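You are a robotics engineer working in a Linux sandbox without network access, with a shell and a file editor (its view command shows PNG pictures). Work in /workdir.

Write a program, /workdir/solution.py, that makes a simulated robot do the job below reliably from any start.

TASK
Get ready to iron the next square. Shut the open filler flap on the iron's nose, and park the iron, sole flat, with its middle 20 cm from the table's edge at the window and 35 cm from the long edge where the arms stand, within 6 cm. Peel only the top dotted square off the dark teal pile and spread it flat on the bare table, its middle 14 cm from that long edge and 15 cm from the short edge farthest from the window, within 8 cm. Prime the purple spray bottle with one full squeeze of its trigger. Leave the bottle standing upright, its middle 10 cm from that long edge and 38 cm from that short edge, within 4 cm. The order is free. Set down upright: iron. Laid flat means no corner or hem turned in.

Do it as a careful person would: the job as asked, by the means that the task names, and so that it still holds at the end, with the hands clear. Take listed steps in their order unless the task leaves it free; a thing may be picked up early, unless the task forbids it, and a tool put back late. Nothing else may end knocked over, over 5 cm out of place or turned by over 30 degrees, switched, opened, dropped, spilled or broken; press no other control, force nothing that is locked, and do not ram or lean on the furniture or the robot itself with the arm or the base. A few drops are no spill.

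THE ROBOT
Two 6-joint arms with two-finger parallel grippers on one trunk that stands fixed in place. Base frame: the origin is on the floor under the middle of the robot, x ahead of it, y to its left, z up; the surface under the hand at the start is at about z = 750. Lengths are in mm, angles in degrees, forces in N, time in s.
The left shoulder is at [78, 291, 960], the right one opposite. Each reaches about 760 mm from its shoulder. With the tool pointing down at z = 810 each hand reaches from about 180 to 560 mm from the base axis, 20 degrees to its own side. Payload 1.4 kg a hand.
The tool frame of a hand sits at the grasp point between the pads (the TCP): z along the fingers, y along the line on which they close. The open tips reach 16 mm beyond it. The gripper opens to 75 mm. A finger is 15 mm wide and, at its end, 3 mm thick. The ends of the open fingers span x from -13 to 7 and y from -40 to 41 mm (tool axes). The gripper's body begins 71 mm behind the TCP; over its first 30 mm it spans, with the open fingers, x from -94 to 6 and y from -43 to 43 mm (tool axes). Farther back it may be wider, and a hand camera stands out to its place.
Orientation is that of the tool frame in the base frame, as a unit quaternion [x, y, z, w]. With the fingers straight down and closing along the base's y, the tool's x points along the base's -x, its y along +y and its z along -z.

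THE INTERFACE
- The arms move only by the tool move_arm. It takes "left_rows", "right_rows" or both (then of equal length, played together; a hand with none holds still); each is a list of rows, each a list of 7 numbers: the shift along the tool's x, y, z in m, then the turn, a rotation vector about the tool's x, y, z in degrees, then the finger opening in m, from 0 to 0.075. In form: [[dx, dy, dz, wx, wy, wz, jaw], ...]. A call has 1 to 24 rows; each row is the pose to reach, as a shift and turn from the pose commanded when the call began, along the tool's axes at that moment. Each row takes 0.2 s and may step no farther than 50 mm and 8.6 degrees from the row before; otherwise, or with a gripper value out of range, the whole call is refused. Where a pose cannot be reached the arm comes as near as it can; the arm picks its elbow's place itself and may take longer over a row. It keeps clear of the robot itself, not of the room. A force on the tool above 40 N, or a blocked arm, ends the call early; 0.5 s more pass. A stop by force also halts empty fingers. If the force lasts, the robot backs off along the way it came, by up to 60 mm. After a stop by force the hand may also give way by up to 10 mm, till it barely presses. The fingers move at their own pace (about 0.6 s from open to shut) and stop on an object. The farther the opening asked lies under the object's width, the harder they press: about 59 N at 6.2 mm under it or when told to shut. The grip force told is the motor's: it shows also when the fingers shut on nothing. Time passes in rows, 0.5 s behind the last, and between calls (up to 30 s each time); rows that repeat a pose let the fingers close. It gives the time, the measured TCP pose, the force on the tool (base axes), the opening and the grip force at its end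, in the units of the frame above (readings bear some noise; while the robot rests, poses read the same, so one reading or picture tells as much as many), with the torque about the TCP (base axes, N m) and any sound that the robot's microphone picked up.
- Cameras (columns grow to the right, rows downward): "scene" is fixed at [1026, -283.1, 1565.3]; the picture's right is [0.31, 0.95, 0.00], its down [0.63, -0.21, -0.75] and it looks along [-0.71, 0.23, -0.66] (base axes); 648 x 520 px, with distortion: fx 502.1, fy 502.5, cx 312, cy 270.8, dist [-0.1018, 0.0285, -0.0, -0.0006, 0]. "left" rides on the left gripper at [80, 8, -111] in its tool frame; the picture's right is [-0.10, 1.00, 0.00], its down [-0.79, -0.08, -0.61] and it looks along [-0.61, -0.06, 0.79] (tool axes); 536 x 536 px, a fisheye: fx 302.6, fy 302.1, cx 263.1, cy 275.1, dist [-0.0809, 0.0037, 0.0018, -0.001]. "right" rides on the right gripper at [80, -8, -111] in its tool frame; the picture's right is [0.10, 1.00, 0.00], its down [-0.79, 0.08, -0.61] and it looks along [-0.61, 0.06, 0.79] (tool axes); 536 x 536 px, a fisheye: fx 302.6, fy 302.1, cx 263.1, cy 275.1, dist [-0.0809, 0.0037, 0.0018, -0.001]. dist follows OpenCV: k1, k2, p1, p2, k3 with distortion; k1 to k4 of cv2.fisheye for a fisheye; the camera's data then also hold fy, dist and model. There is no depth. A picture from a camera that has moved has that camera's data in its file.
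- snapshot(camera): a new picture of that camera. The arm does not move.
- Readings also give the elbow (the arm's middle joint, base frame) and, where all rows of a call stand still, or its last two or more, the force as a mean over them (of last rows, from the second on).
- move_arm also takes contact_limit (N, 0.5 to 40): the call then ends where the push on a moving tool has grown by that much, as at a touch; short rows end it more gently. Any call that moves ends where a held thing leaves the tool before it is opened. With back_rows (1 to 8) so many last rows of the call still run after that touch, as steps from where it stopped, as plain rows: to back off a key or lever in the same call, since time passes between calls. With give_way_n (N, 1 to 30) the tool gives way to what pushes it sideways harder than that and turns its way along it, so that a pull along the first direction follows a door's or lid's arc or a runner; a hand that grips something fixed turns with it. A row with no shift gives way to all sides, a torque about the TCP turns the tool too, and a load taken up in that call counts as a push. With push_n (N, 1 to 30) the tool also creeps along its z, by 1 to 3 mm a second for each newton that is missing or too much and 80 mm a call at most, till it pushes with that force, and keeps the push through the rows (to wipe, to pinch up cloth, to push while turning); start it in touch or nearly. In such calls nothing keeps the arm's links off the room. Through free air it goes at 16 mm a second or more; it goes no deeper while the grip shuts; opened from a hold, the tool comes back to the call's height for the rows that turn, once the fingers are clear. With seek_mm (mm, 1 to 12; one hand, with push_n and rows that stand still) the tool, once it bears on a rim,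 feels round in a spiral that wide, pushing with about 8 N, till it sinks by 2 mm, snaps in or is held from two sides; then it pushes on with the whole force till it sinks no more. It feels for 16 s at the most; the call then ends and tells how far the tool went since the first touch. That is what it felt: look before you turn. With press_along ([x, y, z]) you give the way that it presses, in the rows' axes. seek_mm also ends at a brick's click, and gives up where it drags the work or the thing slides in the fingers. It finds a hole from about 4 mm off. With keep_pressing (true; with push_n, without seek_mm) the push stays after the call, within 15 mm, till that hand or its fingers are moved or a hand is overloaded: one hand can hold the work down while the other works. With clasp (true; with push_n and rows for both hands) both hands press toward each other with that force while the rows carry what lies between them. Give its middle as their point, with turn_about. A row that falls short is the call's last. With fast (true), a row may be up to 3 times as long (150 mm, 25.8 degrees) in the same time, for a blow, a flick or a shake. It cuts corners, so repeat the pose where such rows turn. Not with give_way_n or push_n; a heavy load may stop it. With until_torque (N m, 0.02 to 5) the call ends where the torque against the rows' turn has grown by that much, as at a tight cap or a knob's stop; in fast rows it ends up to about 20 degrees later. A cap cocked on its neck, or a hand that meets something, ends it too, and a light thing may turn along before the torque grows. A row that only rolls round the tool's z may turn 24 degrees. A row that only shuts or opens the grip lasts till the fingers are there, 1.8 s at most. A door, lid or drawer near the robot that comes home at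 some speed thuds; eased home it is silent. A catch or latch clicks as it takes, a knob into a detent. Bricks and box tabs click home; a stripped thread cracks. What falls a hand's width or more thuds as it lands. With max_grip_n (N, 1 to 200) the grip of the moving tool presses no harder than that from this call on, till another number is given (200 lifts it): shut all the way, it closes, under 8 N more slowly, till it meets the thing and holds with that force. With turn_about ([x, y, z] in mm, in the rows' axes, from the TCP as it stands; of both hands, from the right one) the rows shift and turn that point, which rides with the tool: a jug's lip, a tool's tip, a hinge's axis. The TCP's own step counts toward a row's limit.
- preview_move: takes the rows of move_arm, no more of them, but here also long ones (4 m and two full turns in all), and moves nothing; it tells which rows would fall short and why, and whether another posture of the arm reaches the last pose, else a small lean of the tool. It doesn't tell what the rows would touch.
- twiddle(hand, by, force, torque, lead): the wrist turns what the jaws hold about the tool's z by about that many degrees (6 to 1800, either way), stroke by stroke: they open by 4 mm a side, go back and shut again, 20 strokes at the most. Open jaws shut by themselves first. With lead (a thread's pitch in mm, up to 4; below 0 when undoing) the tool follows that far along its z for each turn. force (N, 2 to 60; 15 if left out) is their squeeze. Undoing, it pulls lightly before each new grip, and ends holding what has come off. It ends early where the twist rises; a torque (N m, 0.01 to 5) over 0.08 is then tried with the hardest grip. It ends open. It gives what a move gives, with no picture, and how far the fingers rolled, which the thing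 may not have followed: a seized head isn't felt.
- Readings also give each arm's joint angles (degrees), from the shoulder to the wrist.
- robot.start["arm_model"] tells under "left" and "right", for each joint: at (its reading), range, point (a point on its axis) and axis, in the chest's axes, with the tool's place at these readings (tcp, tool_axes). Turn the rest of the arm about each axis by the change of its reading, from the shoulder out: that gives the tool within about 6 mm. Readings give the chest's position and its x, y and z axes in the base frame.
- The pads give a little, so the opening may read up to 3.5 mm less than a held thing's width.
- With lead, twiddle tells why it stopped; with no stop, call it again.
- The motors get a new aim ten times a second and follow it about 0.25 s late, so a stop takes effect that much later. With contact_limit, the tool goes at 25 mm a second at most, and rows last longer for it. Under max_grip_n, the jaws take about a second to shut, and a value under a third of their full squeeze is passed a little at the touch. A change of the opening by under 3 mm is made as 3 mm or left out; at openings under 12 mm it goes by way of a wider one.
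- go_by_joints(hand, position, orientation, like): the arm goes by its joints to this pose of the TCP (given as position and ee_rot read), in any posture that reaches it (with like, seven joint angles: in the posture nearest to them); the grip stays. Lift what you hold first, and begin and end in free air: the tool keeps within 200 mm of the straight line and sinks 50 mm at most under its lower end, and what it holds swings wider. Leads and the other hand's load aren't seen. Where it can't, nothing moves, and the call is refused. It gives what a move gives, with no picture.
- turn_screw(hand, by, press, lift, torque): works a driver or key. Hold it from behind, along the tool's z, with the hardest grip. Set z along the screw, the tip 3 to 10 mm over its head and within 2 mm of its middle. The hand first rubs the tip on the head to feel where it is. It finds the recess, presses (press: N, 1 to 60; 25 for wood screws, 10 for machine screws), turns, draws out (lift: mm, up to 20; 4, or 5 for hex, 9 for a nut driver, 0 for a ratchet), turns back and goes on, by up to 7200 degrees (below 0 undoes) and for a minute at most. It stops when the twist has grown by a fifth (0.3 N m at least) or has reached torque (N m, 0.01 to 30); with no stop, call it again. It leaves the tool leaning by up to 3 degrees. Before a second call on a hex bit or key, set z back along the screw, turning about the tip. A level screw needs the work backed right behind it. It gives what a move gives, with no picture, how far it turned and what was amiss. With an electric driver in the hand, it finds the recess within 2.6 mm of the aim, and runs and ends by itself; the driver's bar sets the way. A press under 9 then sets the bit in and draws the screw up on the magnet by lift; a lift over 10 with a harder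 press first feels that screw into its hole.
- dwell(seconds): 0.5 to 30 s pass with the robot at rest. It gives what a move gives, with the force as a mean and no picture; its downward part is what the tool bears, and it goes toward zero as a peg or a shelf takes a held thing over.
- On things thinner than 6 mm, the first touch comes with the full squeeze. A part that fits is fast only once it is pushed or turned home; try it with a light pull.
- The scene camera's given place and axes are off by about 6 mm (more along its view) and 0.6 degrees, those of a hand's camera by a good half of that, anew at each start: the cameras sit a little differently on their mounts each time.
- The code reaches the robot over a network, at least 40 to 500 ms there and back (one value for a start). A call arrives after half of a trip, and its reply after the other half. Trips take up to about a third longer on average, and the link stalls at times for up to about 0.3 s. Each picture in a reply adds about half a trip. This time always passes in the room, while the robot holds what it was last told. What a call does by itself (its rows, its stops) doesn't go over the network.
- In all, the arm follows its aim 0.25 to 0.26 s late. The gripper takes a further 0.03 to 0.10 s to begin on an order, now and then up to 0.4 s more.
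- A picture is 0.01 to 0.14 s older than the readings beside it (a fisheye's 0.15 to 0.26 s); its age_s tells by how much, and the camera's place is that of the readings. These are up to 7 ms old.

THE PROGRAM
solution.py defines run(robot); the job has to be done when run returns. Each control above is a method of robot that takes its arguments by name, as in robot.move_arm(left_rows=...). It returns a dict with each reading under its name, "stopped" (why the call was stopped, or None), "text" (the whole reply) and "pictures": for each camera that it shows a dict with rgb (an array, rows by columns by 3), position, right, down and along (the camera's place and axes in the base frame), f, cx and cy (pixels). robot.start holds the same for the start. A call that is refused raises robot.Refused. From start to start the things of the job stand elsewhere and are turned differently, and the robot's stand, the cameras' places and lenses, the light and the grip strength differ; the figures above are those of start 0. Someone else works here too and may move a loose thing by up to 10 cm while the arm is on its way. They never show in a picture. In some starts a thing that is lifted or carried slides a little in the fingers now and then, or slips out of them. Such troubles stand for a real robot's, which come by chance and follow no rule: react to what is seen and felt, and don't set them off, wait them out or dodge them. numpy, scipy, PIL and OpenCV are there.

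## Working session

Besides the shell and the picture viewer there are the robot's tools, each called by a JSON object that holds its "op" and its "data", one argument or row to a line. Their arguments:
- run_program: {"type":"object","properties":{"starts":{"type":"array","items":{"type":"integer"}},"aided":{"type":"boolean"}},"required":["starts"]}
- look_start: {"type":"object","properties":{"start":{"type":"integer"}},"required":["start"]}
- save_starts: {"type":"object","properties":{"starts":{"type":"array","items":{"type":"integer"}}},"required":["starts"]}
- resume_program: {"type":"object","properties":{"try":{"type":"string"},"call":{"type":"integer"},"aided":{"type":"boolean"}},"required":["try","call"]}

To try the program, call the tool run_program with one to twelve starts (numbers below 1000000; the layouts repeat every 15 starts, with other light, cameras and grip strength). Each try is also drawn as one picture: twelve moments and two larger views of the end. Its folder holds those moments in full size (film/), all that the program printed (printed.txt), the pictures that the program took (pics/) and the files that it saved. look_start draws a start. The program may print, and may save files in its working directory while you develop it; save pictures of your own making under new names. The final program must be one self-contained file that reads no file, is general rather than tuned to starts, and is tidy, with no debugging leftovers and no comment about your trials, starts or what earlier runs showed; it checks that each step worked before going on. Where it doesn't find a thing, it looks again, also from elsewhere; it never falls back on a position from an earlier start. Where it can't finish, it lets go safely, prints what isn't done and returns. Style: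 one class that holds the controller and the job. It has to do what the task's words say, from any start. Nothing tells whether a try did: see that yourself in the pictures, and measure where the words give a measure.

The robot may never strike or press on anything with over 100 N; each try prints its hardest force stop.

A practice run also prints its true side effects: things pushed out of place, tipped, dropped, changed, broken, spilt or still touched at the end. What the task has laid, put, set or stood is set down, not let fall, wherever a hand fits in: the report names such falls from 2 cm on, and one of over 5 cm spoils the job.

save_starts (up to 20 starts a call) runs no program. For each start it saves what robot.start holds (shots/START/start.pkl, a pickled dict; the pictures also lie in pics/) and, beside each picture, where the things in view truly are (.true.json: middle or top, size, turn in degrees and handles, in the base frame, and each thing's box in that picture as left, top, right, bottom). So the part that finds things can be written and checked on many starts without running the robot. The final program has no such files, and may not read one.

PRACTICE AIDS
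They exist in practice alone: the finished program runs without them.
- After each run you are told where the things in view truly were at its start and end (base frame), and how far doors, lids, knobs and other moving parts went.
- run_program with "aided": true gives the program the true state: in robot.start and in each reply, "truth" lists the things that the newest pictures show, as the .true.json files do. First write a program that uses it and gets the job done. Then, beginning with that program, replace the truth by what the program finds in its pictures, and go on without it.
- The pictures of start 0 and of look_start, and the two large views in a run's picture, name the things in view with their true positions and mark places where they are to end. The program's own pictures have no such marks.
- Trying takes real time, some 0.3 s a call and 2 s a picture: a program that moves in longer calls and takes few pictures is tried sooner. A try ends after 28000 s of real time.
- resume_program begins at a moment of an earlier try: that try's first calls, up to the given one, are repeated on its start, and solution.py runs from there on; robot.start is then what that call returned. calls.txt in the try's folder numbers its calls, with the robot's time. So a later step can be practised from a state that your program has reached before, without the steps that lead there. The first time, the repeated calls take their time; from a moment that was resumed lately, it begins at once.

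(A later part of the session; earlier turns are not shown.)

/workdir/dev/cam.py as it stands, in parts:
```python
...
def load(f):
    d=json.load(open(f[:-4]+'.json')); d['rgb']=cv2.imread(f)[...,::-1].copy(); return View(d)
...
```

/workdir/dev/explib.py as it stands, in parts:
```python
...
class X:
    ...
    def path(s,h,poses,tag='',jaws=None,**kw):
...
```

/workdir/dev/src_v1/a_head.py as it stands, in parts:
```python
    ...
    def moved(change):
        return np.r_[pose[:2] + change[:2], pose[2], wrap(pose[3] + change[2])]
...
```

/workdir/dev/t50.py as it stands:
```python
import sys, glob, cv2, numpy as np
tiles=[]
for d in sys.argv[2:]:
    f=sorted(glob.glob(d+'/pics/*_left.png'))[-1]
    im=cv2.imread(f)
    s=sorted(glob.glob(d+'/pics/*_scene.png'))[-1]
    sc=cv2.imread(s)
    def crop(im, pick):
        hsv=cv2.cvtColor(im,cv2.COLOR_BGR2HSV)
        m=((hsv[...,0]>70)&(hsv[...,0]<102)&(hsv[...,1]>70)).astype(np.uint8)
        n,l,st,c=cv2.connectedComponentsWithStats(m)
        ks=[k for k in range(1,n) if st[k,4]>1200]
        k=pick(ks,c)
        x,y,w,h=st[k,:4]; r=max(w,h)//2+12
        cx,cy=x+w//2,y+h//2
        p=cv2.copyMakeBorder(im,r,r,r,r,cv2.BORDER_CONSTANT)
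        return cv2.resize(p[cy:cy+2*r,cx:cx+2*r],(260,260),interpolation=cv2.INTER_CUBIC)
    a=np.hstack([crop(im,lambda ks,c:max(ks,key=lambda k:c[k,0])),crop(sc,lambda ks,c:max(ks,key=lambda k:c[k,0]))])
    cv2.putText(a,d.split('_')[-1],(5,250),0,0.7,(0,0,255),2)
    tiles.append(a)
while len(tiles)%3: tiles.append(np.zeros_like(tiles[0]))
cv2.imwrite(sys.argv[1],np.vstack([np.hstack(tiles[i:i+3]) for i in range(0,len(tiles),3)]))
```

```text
truly, at the end (base frame, mm): iron filler flap middle [611.0, -446.0, 838.0], turned to -0.0 degrees (shut 0.0, open 100.0); iron middle [543.0, -446.0, 811.0], turned -180.0 degrees; white table top [737.0, -25.0, 750.0], turned -90.0 degrees; top dotted square middle [361.0, 469.0, 751.0], its own corners [[239.0, 565.0, 762.0], [241.0, 372.0, 751.0], [481.0, 363.0, 750.0], [487.0, 571.0, 750.0]], 100% lying open; table front corner top [340.0, 450.0, 750.0], turned -90.0 degrees; small spray bottle trigger middle [321.0, 211.0, 930.0], turned to -0.0 degrees (shut 0.0, open 20.0); small spray bottle middle [292.0, 222.0, 862.0], turned 160.0 degrees; iron steam button middle [546.0, -455.0, 867.0], slid to -0.0 (shut 0.0, open 5.0); iron spray button middle [546.0, -438.0, 867.0], slid to -0.0 (shut 0.0, open 5.0); iron heat dial middle [500.0, -446.0, 814.0], turned to 0.0 degrees (shut 0.0, open 270.0); iron steam knob middle [573.0, -446.0, 865.0], turned to 0.0 degrees (shut 0.0, open 90.0); pale napkin middle [401.0, -220.0, 755.0], its own corners [[281.0, -127.0, 755.0], [293.0, -332.0, 755.0], [522.0, -315.0, 754.0], [505.0, -106.0, 755.0]], 100% lying open; striped blanket middle [600.0, -306.0, 752.0], its own corners [[237.0, 39.0, 752.0], [270.0, -660.0, 752.0], [950.0, -661.0, 752.0], [935.0, 57.0, 752.0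]], 100% lying open; dotted square middle [565.0, 213.0, 754.0], its own corners [[443.0, 314.0, 752.0], [463.0, 86.0, 754.0], [700.0, 113.0, 753.0], [652.0, 337.0, 752.0]], 100% lying open; dotted square middle [565.0, 216.0, 751.0], its own corners [[442.0, 319.0, 750.0], [466.0, 84.0, 751.0], [702.0, 118.0, 751.0], [650.0, 342.0, 750.0]], 100% lying open; dotted square middle [565.0, 212.0, 752.0], its own corners [[442.0, 315.0, 751.0], [467.0, 81.0, 752.0], [703.0, 112.0, 752.0], [647.0, 339.0, 751.0]], 100% lying open
truly, parts that move: iron filler flap turns from 0 (shut) to 100 (open) degrees: 79 at the start, -0 to 79 on the way, -0 at the end; small spray bottle trigger turns from 0 (shut) to 20 (open) degrees: -0 at the start, -0 to 20 on the way, -0 at the end; iron spray button slides from 0 (shut) to 5 (open) mm: -0 at the start, -0 to -0 on the way, -0 at the end; iron steam knob turns from 0 (shut) to 90 (open) degrees: 0 at the start, 0 to 0 on the way, 0 at the end; iron steam button slides from 0 (shut) to 5 (open) mm: -0 at the start, -0 to -0 on the way, -0 at the end; iron heat dial turns from 0 (shut) to 270 (open) degrees: 0 at the start, 0 to 0 on the way, 0 at the end

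start 777777: the program ran to its end; ended at 208 s after 133 calls; force stops 0; side effects: none; picture: runs/016_start777777/film.png
truly, at the start (base frame, mm): iron filler flap middle [436.0, -196.0, 875.0], turned to 78.7 degrees (shut 0.0, open 100.0); iron middle [379.0, -233.0, 812.0], turned -146.0 degrees; white table top [738.0, 25.0, 750.0], turned -90.0 degrees; top dotted square middle [566.0, 257.0, 755.0], its own corners [[428.0, 344.0, 754.0], [460.0, 143.0, 755.0], [700.0, 168.0, 755.0], [679.0, 375.0, 753.0]], 100% lying open; table front corner top [340.0, 500.0, 750.0], turned -90.0 degrees; small spray bottle trigger middle [338.0, 214.0, 930.0], turned to -0.0 degrees (shut 0.0, open 20.0); small spray bottle middle [369.0, 219.0, 862.0], turned 8.0 degrees; iron steam button middle [387.0, -239.0, 868.0], slid to -0.0 (shut 0.0, open 5.0); iron spray button middle [377.0, -225.0, 868.0], slid to -0.0 (shut 0.0, open 5.0); iron heat dial middle [343.0, -257.0, 814.0], turned to 0.0 degrees (shut 0.0, open 270.0); iron steam knob middle [404.0, -218.0, 867.0], turned to 0.0 degrees (shut 0.0, open 90.0); dotted square middle [565.0, 263.0, 753.0], its own corners [[444.0, 365.0, 752.0], [463.0, 137.0, 754.0], [700.0, 162.0, 753.0], [653.0, 386.0, 752.0]], 100% lying open; dotted square middle [567.0, 255.0, 754.0], its own corners [[431.0, 343.0, 753.0], [460.0, 139.0, 754.0], [701.0, 163.0, 754.0], [678.0, 374.0, 752.0]], 100% lying open; dotted square middle [566.0, 252.0, 752.0], its own corners [[430.0, 343.0, 751.0], [458.0, 129.0, 752.0], [698.0, 160.0, 751.0], [677.0, 374.0, 751.0]], 100% lying open; dotted square middle [565.0, 262.0, 752.0], its own corners [[444.0, 366.0, 751.0], [467.0, 131.0, 752.0], [703.0, 162.0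, 752.0], [648.0, 389.0, 751.0]], 100% lying open; dotted square middle [567.0, 253.0, 753.0], its own corners [[429.0, 345.0, 751.0], [461.0, 133.0, 753.0], [702.0, 159.0, 753.0], [678.0, 375.0, 751.0]], 100% lying open
truly, at the end (base frame, mm): iron filler flap middle [604.0, -400.0, 838.0], turned to -0.0 degrees (shut 0.0, open 100.0); iron middle [537.0, -400.0, 811.0], turned 180.0 degrees; white table top [738.0, 25.0, 750.0], turned -90.0 degrees; top dotted square middle [362.0, 519.0, 751.0], its own corners [[237.0, 610.0, 758.0], [242.0, 422.0, 751.0], [483.0, 414.0, 750.0], [487.0, 623.0, 750.0]], 100% lying open; table front corner top [340.0, 500.0, 750.0], turned -90.0 degrees; small spray bottle trigger middle [263.0, 274.0, 930.0], turned to -0.0 degrees (shut 0.0, open 20.0); small spray bottle middle [293.0, 271.0, 862.0], turned -5.0 degrees; iron steam button middle [540.0, -409.0, 867.0], slid to -0.0 (shut 0.0, open 5.0); iron heat dial middle [494.0, -400.0, 814.0], turned to 0.0 degrees (shut 0.0, open 270.0); iron spray button middle [540.0, -392.0, 867.0], slid to -0.0 (shut 0.0, open 5.0); iron steam knob middle [567.0, -400.0, 865.0], turned to 0.0 degrees (shut 0.0, open 90.0); dotted square middle [564.0, 264.0, 754.0], its own corners [[442.0, 365.0, 752.0], [463.0, 137.0, 754.0], [700.0, 164.0, 753.0], [651.0, 388.0, 752.0]], 100% lying open; dotted square middle [564.0, 267.0, 751.0], its own corners [[441.0, 370.0, 750.0], [466.0, 134.0, 751.0], [702.0, 169.0, 751.0], [648.0, 394.0, 750.0]], 100% lying open; dotted square middle [564.0, 263.0, 752.0], its own corners [[441.0, 365.0, 751.0], [467.0, 131.0, 752.0], [703.0, 164.0, 752.0], [645.0, 391.0, 751.0]], 100% lying open; dotted square middle [566.0, 256.0, 754.0], its own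 corners [[428.0, 342.0, 753.0], [460.0, 139.0, 754.0], [700.0, 166.0, 754.0], [675.0, 376.0, 754.0]], 100% lying open; dotted square middle [566.0, 254.0, 753.0], its own corners [[427.0, 344.0, 751.0], [460.0, 132.0, 753.0], [702.0, 162.0, 753.0], [675.0, 377.0, 751.0]], 100% lying open
truly, parts that move: iron filler flap turns from 0 (shut) to 100 (open) degrees: 78.7 at the start, -0 to 78.7 on the way, -0 at the end; small spray bottle trigger turns from 0 (shut) to 20 (open) degrees: -0 at the start, -0 to 20 on the way, -0 at the end; iron steam button slides from 0 (shut) to 5 (open) mm: -0 at the start, -0 to -0 on the way, -0 at the end; iron spray button slides from 0 (shut) to 5 (open) mm: -0 at the start, -0 to -0 on the way, -0 at the end; iron heat dial turns from 0 (shut) to 270 (open) degrees: 0 at the start, 0 to 0 on the way, 0 at the end; iron steam knob turns from 0 (shut) to 90 (open) degrees: 0 at the start, 0 to 0 on the way, 0 at the end

start 31415: the program ran to its end; ended at 191 s after 134 calls; force stops 0; side effects: none; picture: runs/016_start31415/film.png
truly, at the start (base frame, mm): iron filler flap middle [392.0, -172.0, 875.0], turned to 78.5 degrees (shut 0.0, open 100.0); iron middle [352.0, -228.0, 813.0], turned -126.0 degrees; white table top [737.0, -25.0, 750.0], turned -90.0 degrees; top dotted square middle [566.0, 207.0, 755.0], its own corners [[428.0, 294.0, 754.0], [460.0, 93.0, 755.0], [700.0, 118.0, 755.0], [679.0, 325.0, 753.0]], 100% lying open; table front corner top [340.0, 450.0, 750.0], turned -90.0 degrees; small spray bottle trigger middle [256.0, 115.0, 930.0], turned to -0.0 degrees (shut 0.0, open 20.0); small spray bottle middle [286.0, 108.0, 862.0], turned -13.0 degrees; iron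 spray button middle [347.0, -220.0, 868.0], slid to -0.0 (shut 0.0, open 5.0); iron steam knob middle [369.0, -204.0, 867.0], turned to 0.0 degrees (shut 0.0, open 90.0); iron steam button middle [361.0, -230.0, 868.0], slid to -0.0 (shut 0.0, open 5.0); iron heat dial middle [327.0, -263.0, 815.0], turned to 0.0 degrees (shut 0.0, open 270.0); pale napkin middle [383.0, -212.0, 754.0], its own corners [[264.0, -115.0, 754.0], [277.0, -323.0, 757.0], [500.0, -311.0, 754.0], [491.0, -102.0, 754.0]], 100% lying open; dotted square middle [566.0, 202.0, 752.0], its own corners [[430.0, 293.0, 751.0], [458.0, 79.0, 752.0], [698.0, 110.0, 751.0], [677.0, 324.0, 751.0]], 100% lying open; dotted square middle [567.0, 205.0, 754.0], its own corners [[430.0, 293.0, 753.0], [460.0, 89.0, 754.0], [701.0, 113.0, 754.0], [678.0, 324.0, 752.0]], 100% lying open; dotted square middle [565.0, 213.0, 753.0], its own corners [[444.0, 315.0, 752.0], [463.0, 87.0, 754.0], [700.0, 112.0, 753.0], [653.0, 336.0, 752.0]], 100% lying open; dotted square middle [567.0, 203.0, 753.0], its own corners [[429.0, 295.0, 751.0], [461.0, 83.0, 753.0], [702.0, 109.0, 753.0], [678.0, 325.0, 751.0]], 100% lying open
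truly, at the end (base frame, mm): iron filler flap middle [610.0, -444.0, 838.0], turned to -0.0 degrees (shut 0.0, open 100.0); iron middle [543.0, -444.0, 811.0], turned 180.0 degrees; white table top [737.0, -25.0, 750.0], turned -90.0 degrees; top dotted square middle [361.0, 472.0, 751.0], its own corners [[241.0, 571.0, 758.0], [238.0, 378.0, 751.0], [478.0, 363.0, 750.0], [488.0, 571.0, 750.0]], 100% lying open; table front corner top [340.0, 450.0, 750.0], turned -90.0 degrees; small spray bottle trigger middle [268.0, 224.0, 930.0], turned to -0.0 degrees (shut 0.0, open 20.0); small spray bottle middle [298.0, 223.0, 862.0], turned -1.0 degrees; iron steam button middle [546.0, -453.0, 867.0], slid to -0.0 (shut 0.0, open 5.0); iron spray button middle [546.0, -436.0, 867.0], slid to -0.0 (shut 0.0, open 5.0); iron heat dial middle [500.0, -444.0, 814.0], turned to 0.0 degrees (shut 0.0, open 270.0); iron steam knob middle [572.0, -444.0, 865.0], turned to 0.0 degrees (shut 0.0, open 90.0); pale napkin middle [382.0, -212.0, 755.0], its own corners [[264.0, -115.0, 754.0], [274.0, -323.0, 755.0], [501.0, -311.0, 754.0], [491.0, -102.0, 754.0]], 100% lying open; dotted square middle [565.0, 213.0, 754.0], its own corners [[444.0, 315.0, 752.0], [463.0, 87.0, 754.0], [700.0, 112.0, 753.0], [653.0, 336.0, 752.0]], 100% lying open; dotted square middle [565.0, 216.0, 751.0], its own corners [[443.0, 320.0, 750.0], [465.0, 85.0, 751.0], [702.0, 117.0, 751.0], [651.0, 342.0, 750.0]], 100% lying open; dotted square middle [565.0, 212.0, 752.0], its own corners [[443.0, 316.0, 751.0], [467.0, 82.0, 752.0], [703.0, 112.0, 752.0], [648.0, 339.0, 751.0]], 100% lying open; dotted square middle [567.0, 205.0, 754.0], its own corners [[430.0, 293.0, 753.0], [460.0, 89.0, 754.0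], [700.0, 113.0, 754.0], [678.0, 324.0, 754.0]], 100% lying open
truly, parts that move: iron filler flap turns from 0 (shut) to 100 (open) degrees: 78.5 at the start, -0 to 78.5 on the way, -0 at the end; small spray bottle trigger turns from 0 (shut) to 20 (open) degrees: -0 at the start, -0 to 20 on the way, -0 at the end; iron spray button slides from 0 (shut) to 5 (open) mm: -0 at the start, -0 to -0 on the way, -0 at the end; iron steam knob turns from 0 (shut) to 90 (open) degrees: 0 at the start, 0 to 0 on the way, 0 at the end; iron steam button slides from 0 (shut) to 5 (open) mm: -0 at the start, -0 to -0 on the way, -0 at the end; iron heat dial turns from 0 (shut) to 270 (open) degrees: 0 at the start, 0 to 0 on the way, 0 at the end

start 900007: the program ran to its end; ended at 182 s after 139 calls; force stops 0; side effects: none; picture: runs/016_start900007/film.png
truly, at the start (base frame, mm): iron filler flap middle [411.0, -132.0, 874.0], turned to 78.5 degrees (shut 0.0, open 100.0); iron middle [349.0, -161.0, 813.0], turned -155.0 degrees; white table top [687.0, -25.0, 750.0], turned -90.0 degrees; top dotted square middle [516.0, 207.0, 755.0], its own corners [[378.0, 294.0, 754.0], [410.0, 93.0, 755.0], [650.0, 118.0, 755.0], [629.0, 325.0, 753.0]], 100% lying open; table front corner top [290.0, 450.0, 750.0], turned -90.0 degrees; small spray bottle trigger middle [270.0, 125.0, 930.0], turned to -0.0 degrees (shut 0.0, open 20.0); small spray bottle middle [301.0, 121.0, 862.0], turned -7.0 degrees; iron spray button middle [348.0, -152.0, 868.0], slid to -0.0 (shut 0.0, open 5.0); iron steam button middle [356.0, -168.0, 868.0], slid to -0.0 (shut 0.0, open 5.0); iron steam knob middle [376.0, -149.0, 867.0], turned to 0.0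 degrees (shut 0.0, open 90.0); iron heat dial middle [310.0, -180.0, 815.0], turned to 0.0 degrees (shut 0.0, open 270.0); pale napkin middle [330.0, -213.0, 754.0], its own corners [[212.0, -115.0, 754.0], [218.0, -323.0, 755.0], [449.0, -312.0, 754.0], [441.0, -103.0, 754.0]], 100% lying open; dotted square middle [515.0, 213.0, 753.0], its own corners [[394.0, 315.0, 752.0], [413.0, 87.0, 754.0], [650.0, 112.0, 753.0], [603.0, 336.0, 752.0]], 100% lying open; dotted square middle [517.0, 205.0, 754.0], its own corners [[380.0, 293.0, 753.0], [410.0, 89.0, 754.0], [651.0, 113.0, 754.0], [628.0, 324.0, 752.0]], 100% lying open; dotted square middle [516.0, 202.0, 752.0], its own corners [[380.0, 293.0, 751.0], [408.0, 79.0, 752.0], [648.0, 110.0, 751.0], [627.0, 324.0, 751.0]], 100% lying open; dotted square middle [515.0, 212.0, 752.0], its own corners [[394.0, 316.0, 751.0], [417.0, 81.0, 752.0], [653.0, 112.0, 752.0], [598.0, 339.0, 751.0]], 100% lying open
truly, at the end (base frame, mm): iron filler flap middle [579.0, -449.0, 838.0], turned to -0.0 degrees (shut 0.0, open 100.0); iron middle [511.0, -450.0, 811.0], turned -180.0 degrees; white table top [687.0, -25.0, 750.0], turned -90.0 degrees; top dotted square middle [307.0, 465.0, 751.0], its own corners [[190.0, 570.0, 758.0], [180.0, 376.0, 751.0], [421.0, 351.0, 750.0], [438.0, 559.0, 750.0]], 100% lying open; table front corner top [290.0, 450.0, 750.0], turned -90.0 degrees; small spray bottle trigger middle [220.0, 220.0, 930.0], turned to -0.0 degrees (shut 0.0, open 20.0); small spray bottle middle [250.0, 220.0, 862.0], turned 0.0 degrees; iron steam button middle [515.0, -458.0, 867.0], slid to -0.0 (shut 0.0, open 5.0); iron spray button middle [514.0, -441.0, 867.0], slid to -0.0 (shut 0.0, open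 5.0); iron heat dial middle [468.0, -450.0, 814.0], turned to 0.0 degrees (shut 0.0, open 270.0); iron steam knob middle [541.0, -450.0, 865.0], turned to 0.0 degrees (shut 0.0, open 90.0); pale napkin middle [330.0, -213.0, 755.0], its own corners [[212.0, -115.0, 754.0], [218.0, -323.0, 755.0], [449.0, -312.0, 754.0], [441.0, -103.0, 754.0]], 100% lying open; striped blanket middle [547.0, -305.0, 752.0], its own corners [[188.0, 53.0, 752.0], [216.0, -668.0, 748.0], [900.0, -661.0, 752.0], [886.0, 57.0, 752.0]], 100% lying open; dotted square middle [514.0, 213.0, 754.0], its own corners [[392.0, 314.0, 752.0], [413.0, 87.0, 754.0], [650.0, 114.0, 753.0], [601.0, 337.0, 752.0]], 100% lying open; dotted square middle [514.0, 216.0, 751.0], its own corners [[391.0, 319.0, 750.0], [415.0, 84.0, 751.0], [652.0, 118.0, 751.0], [598.0, 343.0, 750.0]], 100% lying open; dotted square middle [514.0, 212.0, 752.0], its own corners [[391.0, 315.0, 751.0], [417.0, 81.0, 752.0], [653.0, 113.0, 752.0], [595.0, 340.0, 751.0]], 100% lying open
truly, parts that move: iron filler flap turns from 0 (shut) to 100 (open) degrees: 78.5 at the start, -0 to 78.5 on the way, -0 at the end; small spray bottle trigger turns from 0 (shut) to 20 (open) degrees: -0 at the start, -0 to 20 on the way, -0 at the end; iron spray button slides from 0 (shut) to 5 (open) mm: -0 at the start, -0 to -0 on the way, -0 at the end; iron steam button slides from 0 (shut) to 5 (open) mm: -0 at the start, -0 to -0 on the way, -0 at the end; iron steam knob turns from 0 (shut) to 90 (open) degrees: 0 at the start, 0 to 0 on the way, 0 at the end; iron heat dial turns from 0 (shut) to 270 (open) degrees: 0 at the start, 0 to 0 on the way, 0 at the end
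```

```bash
cd /workdir; cat runs/01[56]_*/printed.txt | head; cat > dev/t51.py <<'EOF'
import sys, glob, json, os
for d in sys.argv[1:]:
    seq=[]
    for f in sorted(glob.glob(d+'/pics/*.json')):
        n,c=os.path.basename(f)[:-5].split('_')[:2]
        if int(n)<=0: continue
        seq.append((int(n),c,json.load(open(f))['position']))
    # runs of one hand's pictures without a scene picture right behind = a carry
    out=[];i=0
    seq=seq[[c for _,c,_ in seq].index('scene')+1:]
    while i<len(seq):
        n,c,p=seq[i]
        if i+1<len(seq) and seq[i+1][1]=='scene':
            out.append(c[0]); i+=2; continue
        j=i
        while j<len(seq) and seq[j][1]==c and not (j+1<len(seq) and seq[j+1][1]=='scene'): j+=1
        out.append(f"[{c[0].upper()}{j-i}:{n}-{seq[j-1][0]}]"); i=j
    print(d.split('/')[-1].ljust(16),' '.join(out))
EOF
python3 dev/t51.py runs/015_* runs/016_*; python3 dev/t50.py out/sq016.png runs/016_*
```

```text
015_start21      l l [L6:30-42] l r r r [R12:86-112] r r l l l r l
015_start26      l [L6:24-35] l r r [R13:72-100] r r l l l r l
015_start27      l [L6:25-37] l r r [R11:70-94] r r l l l r l
015_start28      l l [L7:27-41] l r r [R11:82-105] r r l l l r l
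015_start30      l l [L7:28-41] l r r r [R3:78-82] r r [R2:97-99] r r [R14:114-143] r r l l l r l
015_start32      l l [L7:29-42] l r r r [R11:76-99] r r l l l r l
015_start34      l [L7:25-39] l r r [R14:77-107] r r l l l r l
015_start37      l [L7:26-40] l r r [R14:78-108] r r l l l r l
015_start50      l l [L7:28-42] l r r r [R7:79-93] r r [R9:108-126] r r l l l r l
016_start1006    l [L6:27-38] l r r [R9:77-96] r r [R9:112-129] r r l l l r l
016_start123456  l [L6:25-36] l r r r [R12:74-99] r r l l l r l
016_start2013    l [L7:26-39] l r r [R10:75-96] r r l l l r l
016_start3008    l [L7:24-37] l r r [R14:72-102] r r l l l r l
016_start31415   l [L7:26-40] l r r [R12:76-101] r r l l l r l
016_start4014    l [L4:23-30] l l [L6:44-55] l r r [R11:85-108] r r l l l r l
016_start5005    l [L6:25-36] l r r [R14:67-96] r r l l l r l
016_start6014    l l [L7:29-43] l r r r [R12:81-106] r r l l l r l
016_start70001   l l [L6:27-38] l r r r [R13:78-106] r r l l l r l
016_start777777  l [L6:25-37] l r r [R11:80-103] r r l l l r l
016_start900007  l [L7:27-41] l r r [R14:76-106] r r l l l r l
```

View /workdir/out/sq016.png

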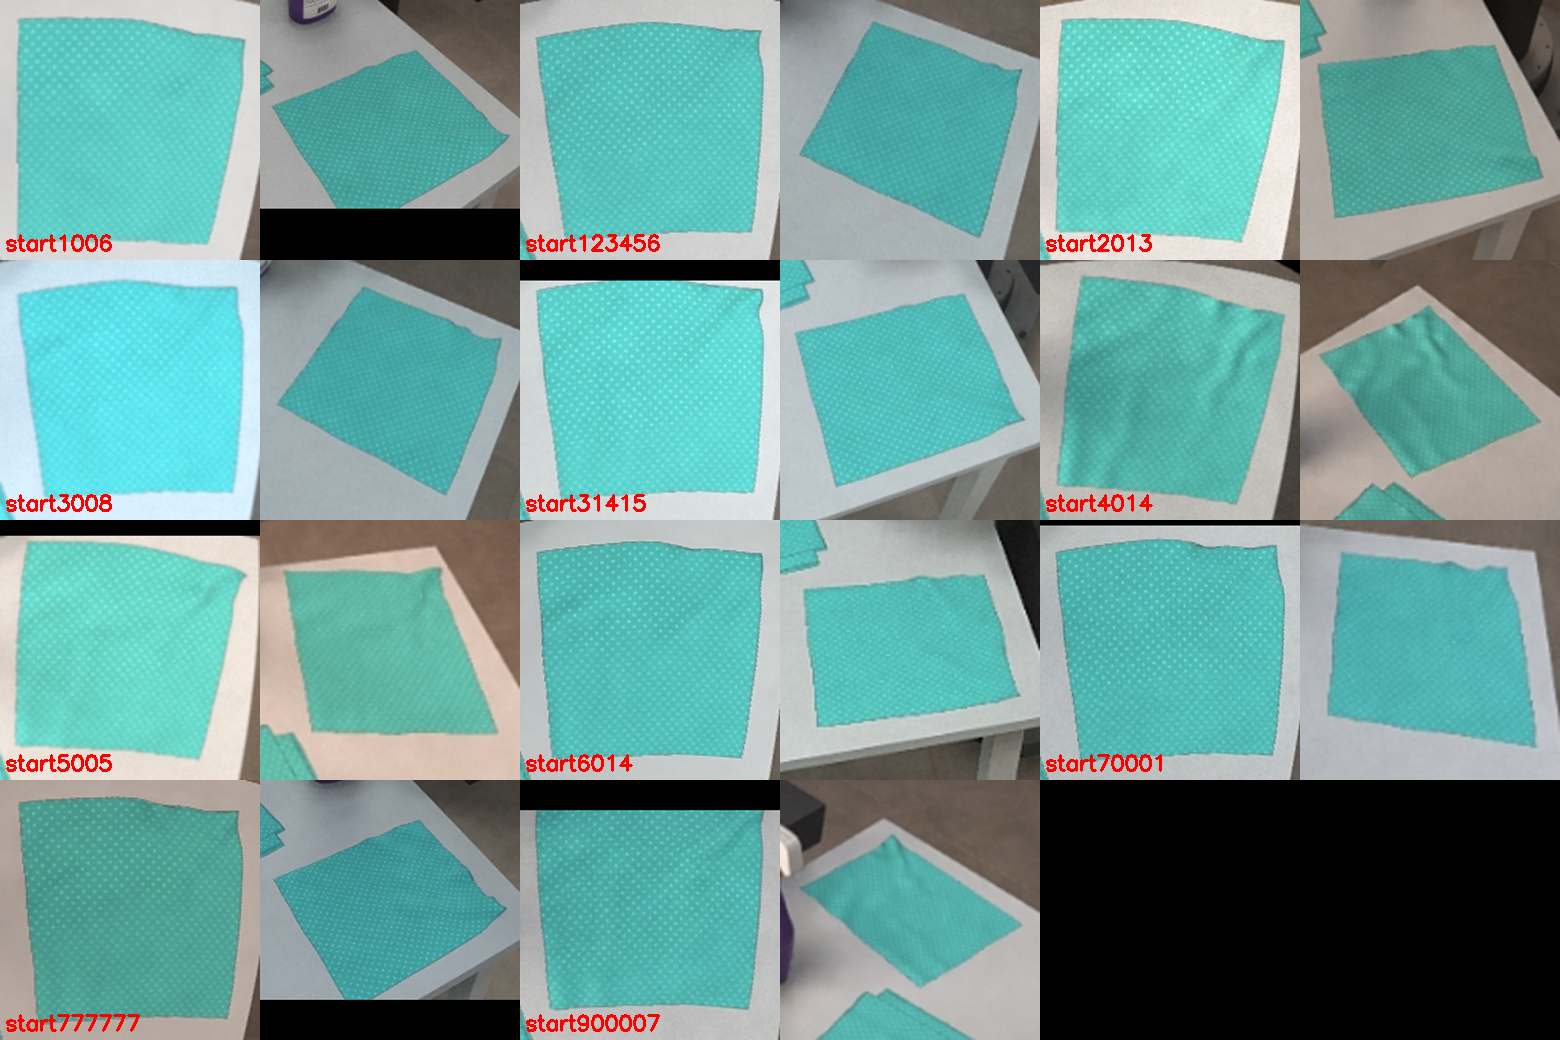

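```bash
cd /workdir; cat > dev/t52.py <<'EOF'
import cv2, numpy as np, glob
rows=[]
for d,c,a,b in (("015_start30","right",78,82),("015_start30","right",97,99),("015_start50","right",79,93),("016_start1006","right",77,96),("016_start4014","left",23,30)):
    fs=[f for f in sorted(glob.glob(f"runs/{d}/pics/*_{c}.png")) if a<=int(f.split('/')[-1][:3])]
    inside=[f for f in fs if int(f.split('/')[-1][:3])<=b]
    pick=[inside[0],inside[max(len(inside)-2,0)],inside[-1],fs[len(inside)]]
    t=[]
    for f in pick:
        im=cv2.resize(cv2.imread(f)[20:420,68:468],(250,250),interpolation=cv2.INTER_AREA)
        cv2.putText(im,d[9:]+" #"+f.split('/')[-1][:3],(4,18),0,0.55,(0,255,0),2); t.append(im)
    rows.append(np.hstack(t))
cv2.imwrite("out/regrasps.png",np.vstack(rows))
EOF
python3 dev/t52.py; sed -n 96,106p runs/015_start30/calls.txt | tr '\n' ';'; echo; sed -n 92,103p runs/016_start1006/calls.txt | tr '\n' ';'; echo;  sed -n 22,38p runs/016_start4014/calls.txt | tr '\n' ';'; echo; sed -n 90,100p runs/015_start50/calls.txt | tr '\n' ';'; echo; sed -n 77,90p runs/015_start30/calls.txt | tr '\n' ';'
```

```text
96 118.4 s move_arm;97 119.4 s move_arm;98 120.8 s move_arm;99 120.9 s snapshot;100 122.2 s move_arm;101 122.2 s snapshot;102 123.5 s move_arm;103 123.6 s snapshot;104 125.3 s move_arm;105 125.4 s snapshot;106 127.1 s move_arm;
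92 116.9 s move_arm;93 117.9 s move_arm;94 119.9 s move_arm;95 120.0 s snapshot;96 121.3 s move_arm;97 121.4 s snapshot;98 122.7 s move_arm;99 122.8 s snapshot;100 124.1 s move_arm;101 124.2 s snapshot;102 125.9 s move_arm;103 126.0 s snapshot;
22 35.0 s snapshot;23 36.1 s move_arm;24 36.2 s snapshot;25 38.1 s move_arm;26 38.4 s snapshot;27 40.9 s move_arm;28 42.3 s move_arm;29 44.1 s move_arm;30 44.1 s snapshot;31 44.5 s snapshot;32 46.3 s move_arm;33 46.4 s snapshot;34 46.8 s snapshot;35 48.4 s move_arm;36 50.4 s move_arm;37 51.8 s move_arm;38 51.9 s snapshot;
90 140.5 s move_arm;91 142.2 s move_arm;92 142.6 s snapshot;93 144.4 s move_arm;94 144.7 s snapshot;95 146.4 s move_arm;96 146.8 s snapshot;97 148.7 s move_arm;98 149.1 s snapshot;99 151.3 s move_arm;100 151.6 s snapshot;
77 97.0 s move_arm;78 97.0 s snapshot;79 97.4 s snapshot;80 99.3 s move_arm;81 101.5 s move_arm;82 102.5 s move_arm;83 103.7 s move_arm;84 103.8 s snapshot;85 105.1 s move_arm;86 105.2 s snapshot;87 106.9 s move_arm;88 108.1 s move_arm;89 110.1 s move_arm;90 110.2 s snapshot;
```

View /workdir/out/regrasps.png

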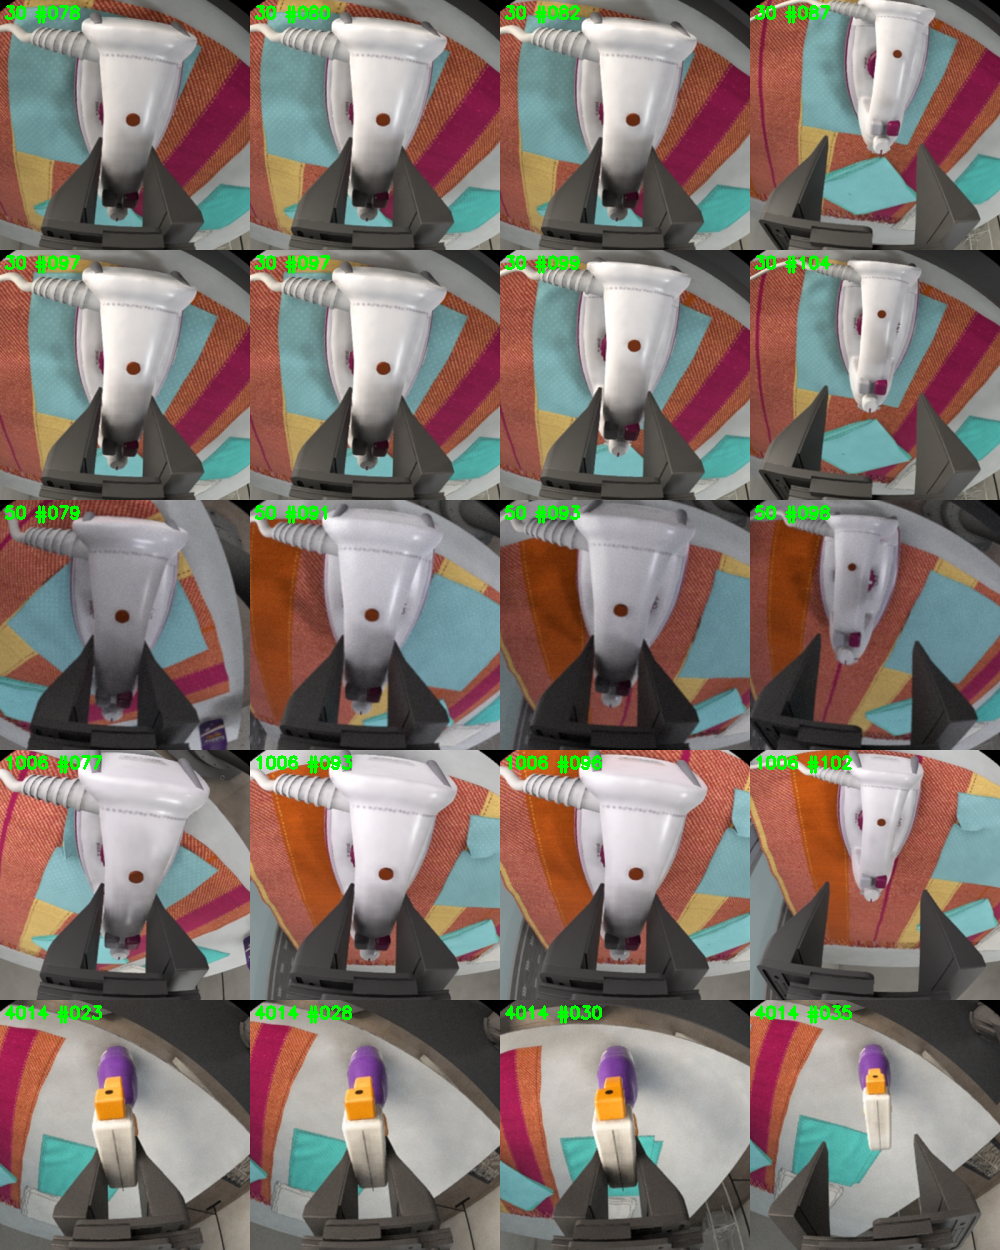

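```bash
cd /workdir; cat > dev/t53.py <<'EOF'
import cv2, numpy as np, glob
rows=[]
for d in ("015_start21","015_start28","015_start30","015_start32","015_start50","016_start6014","016_start70001","016_start123456"):
    fs=sorted(glob.glob(f"runs/{d}/pics/*_scene.png"))
    t=[]
    for f in (fs[1],fs[3],fs[5],fs[6]):
        im=cv2.resize(cv2.imread(f),(324,260),interpolation=cv2.INTER_AREA)[50:240]
        cv2.putText(im,d[9:]+" #"+f.split('/')[-1][:3],(4,18),0,0.55,(0,255,0),2); t.append(im)
    rows.append(np.hstack(t))
cv2.imwrite("out/moved.png",np.vstack(rows))
EOF
python3 dev/t53.py
```

```text
(no output)
```

View /workdir/out/moved.png

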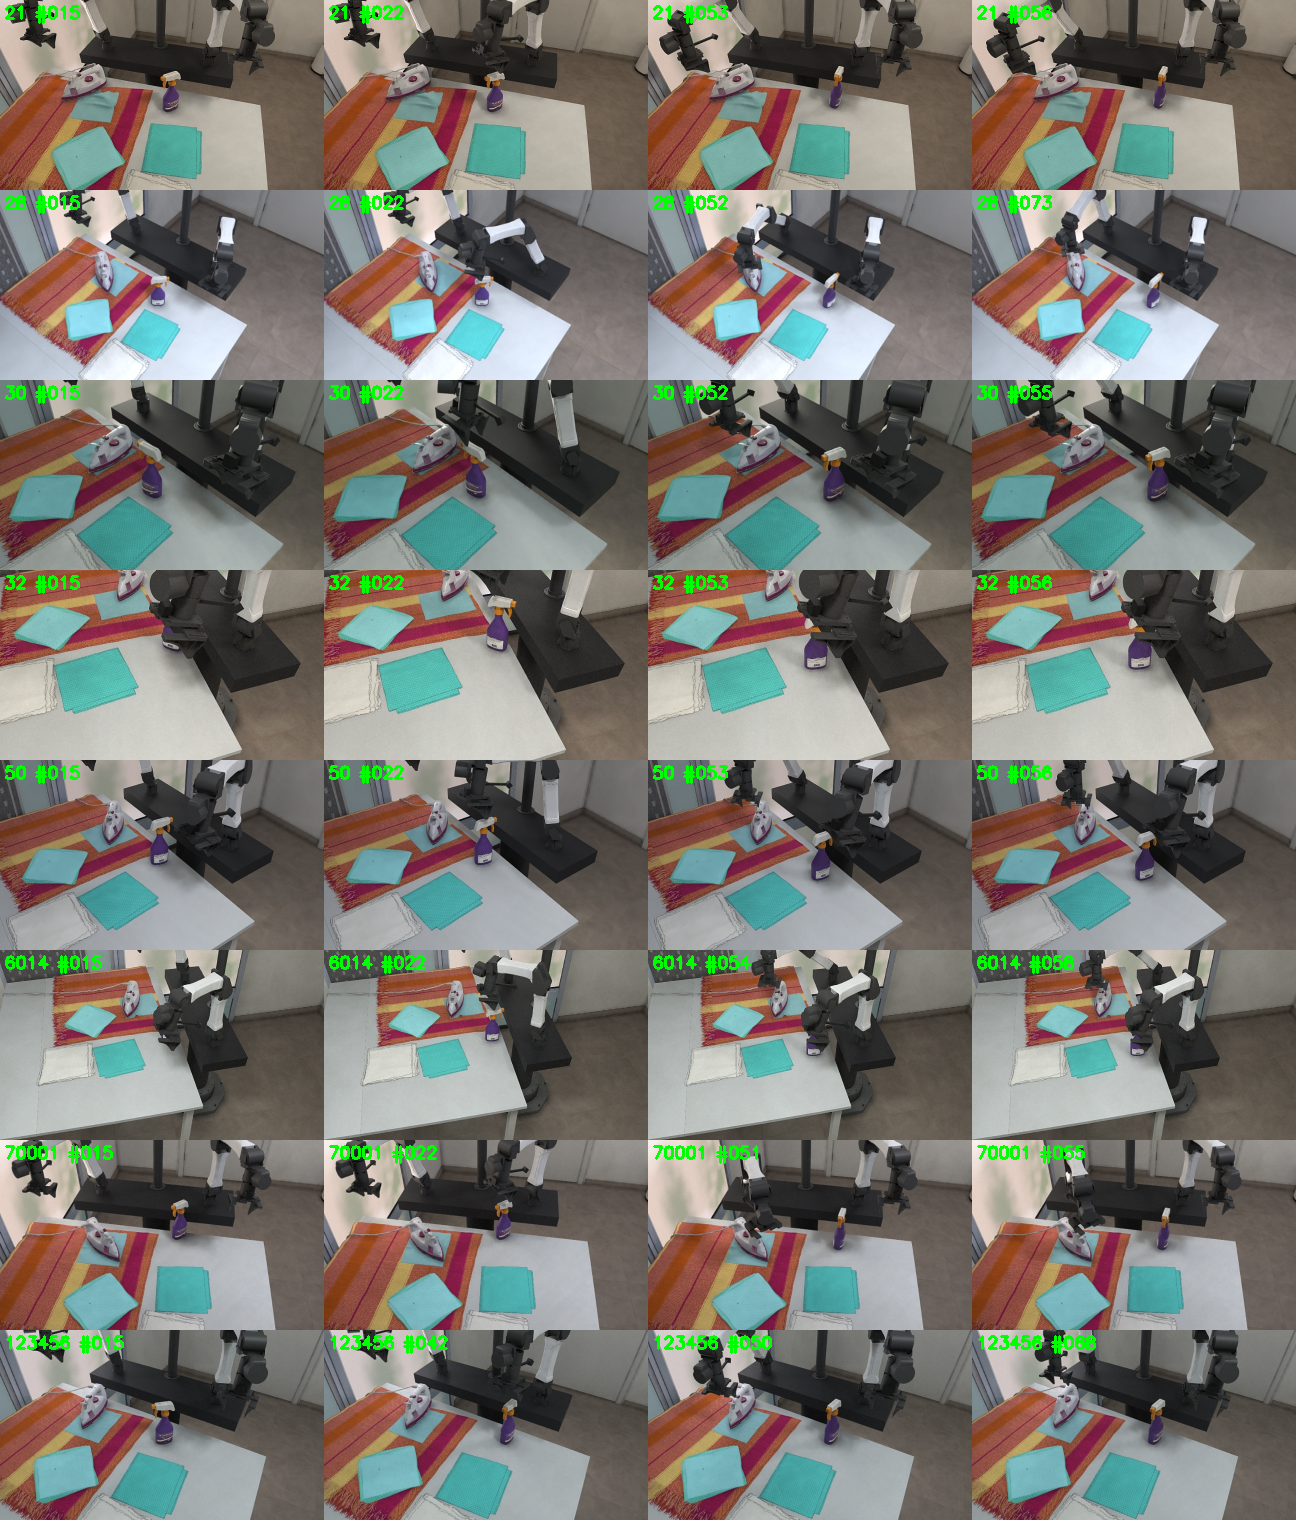

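```bash
cd /workdir; md5sum solution.py runs/01[56]_*/solution.py | awk '{print $1}' | sort | uniq -c; grep -n "^import\|^from\|^class \|^def run\|print(" solution.py
```

```text
     21 bd6d51e266ad62c6c58f1c730c4a67c7
12:from functools import partial
13:from itertools import product
14:from types import SimpleNamespace
16:import cv2
17:import numpy as np
18:from scipy.linalg import block_diag
19:from scipy.optimize import minimize
20:from scipy.spatial.transform import Rotation
456:class IroningJob:
1132:                print(f"{step.__name__}: {trouble}")
1148:            print(f"Nothing is done, as the table could not be looked over: {trouble}")
1162:        print("Not done:", ", ".join(step for step in done if not done[step]))
1165:def run(robot):
```

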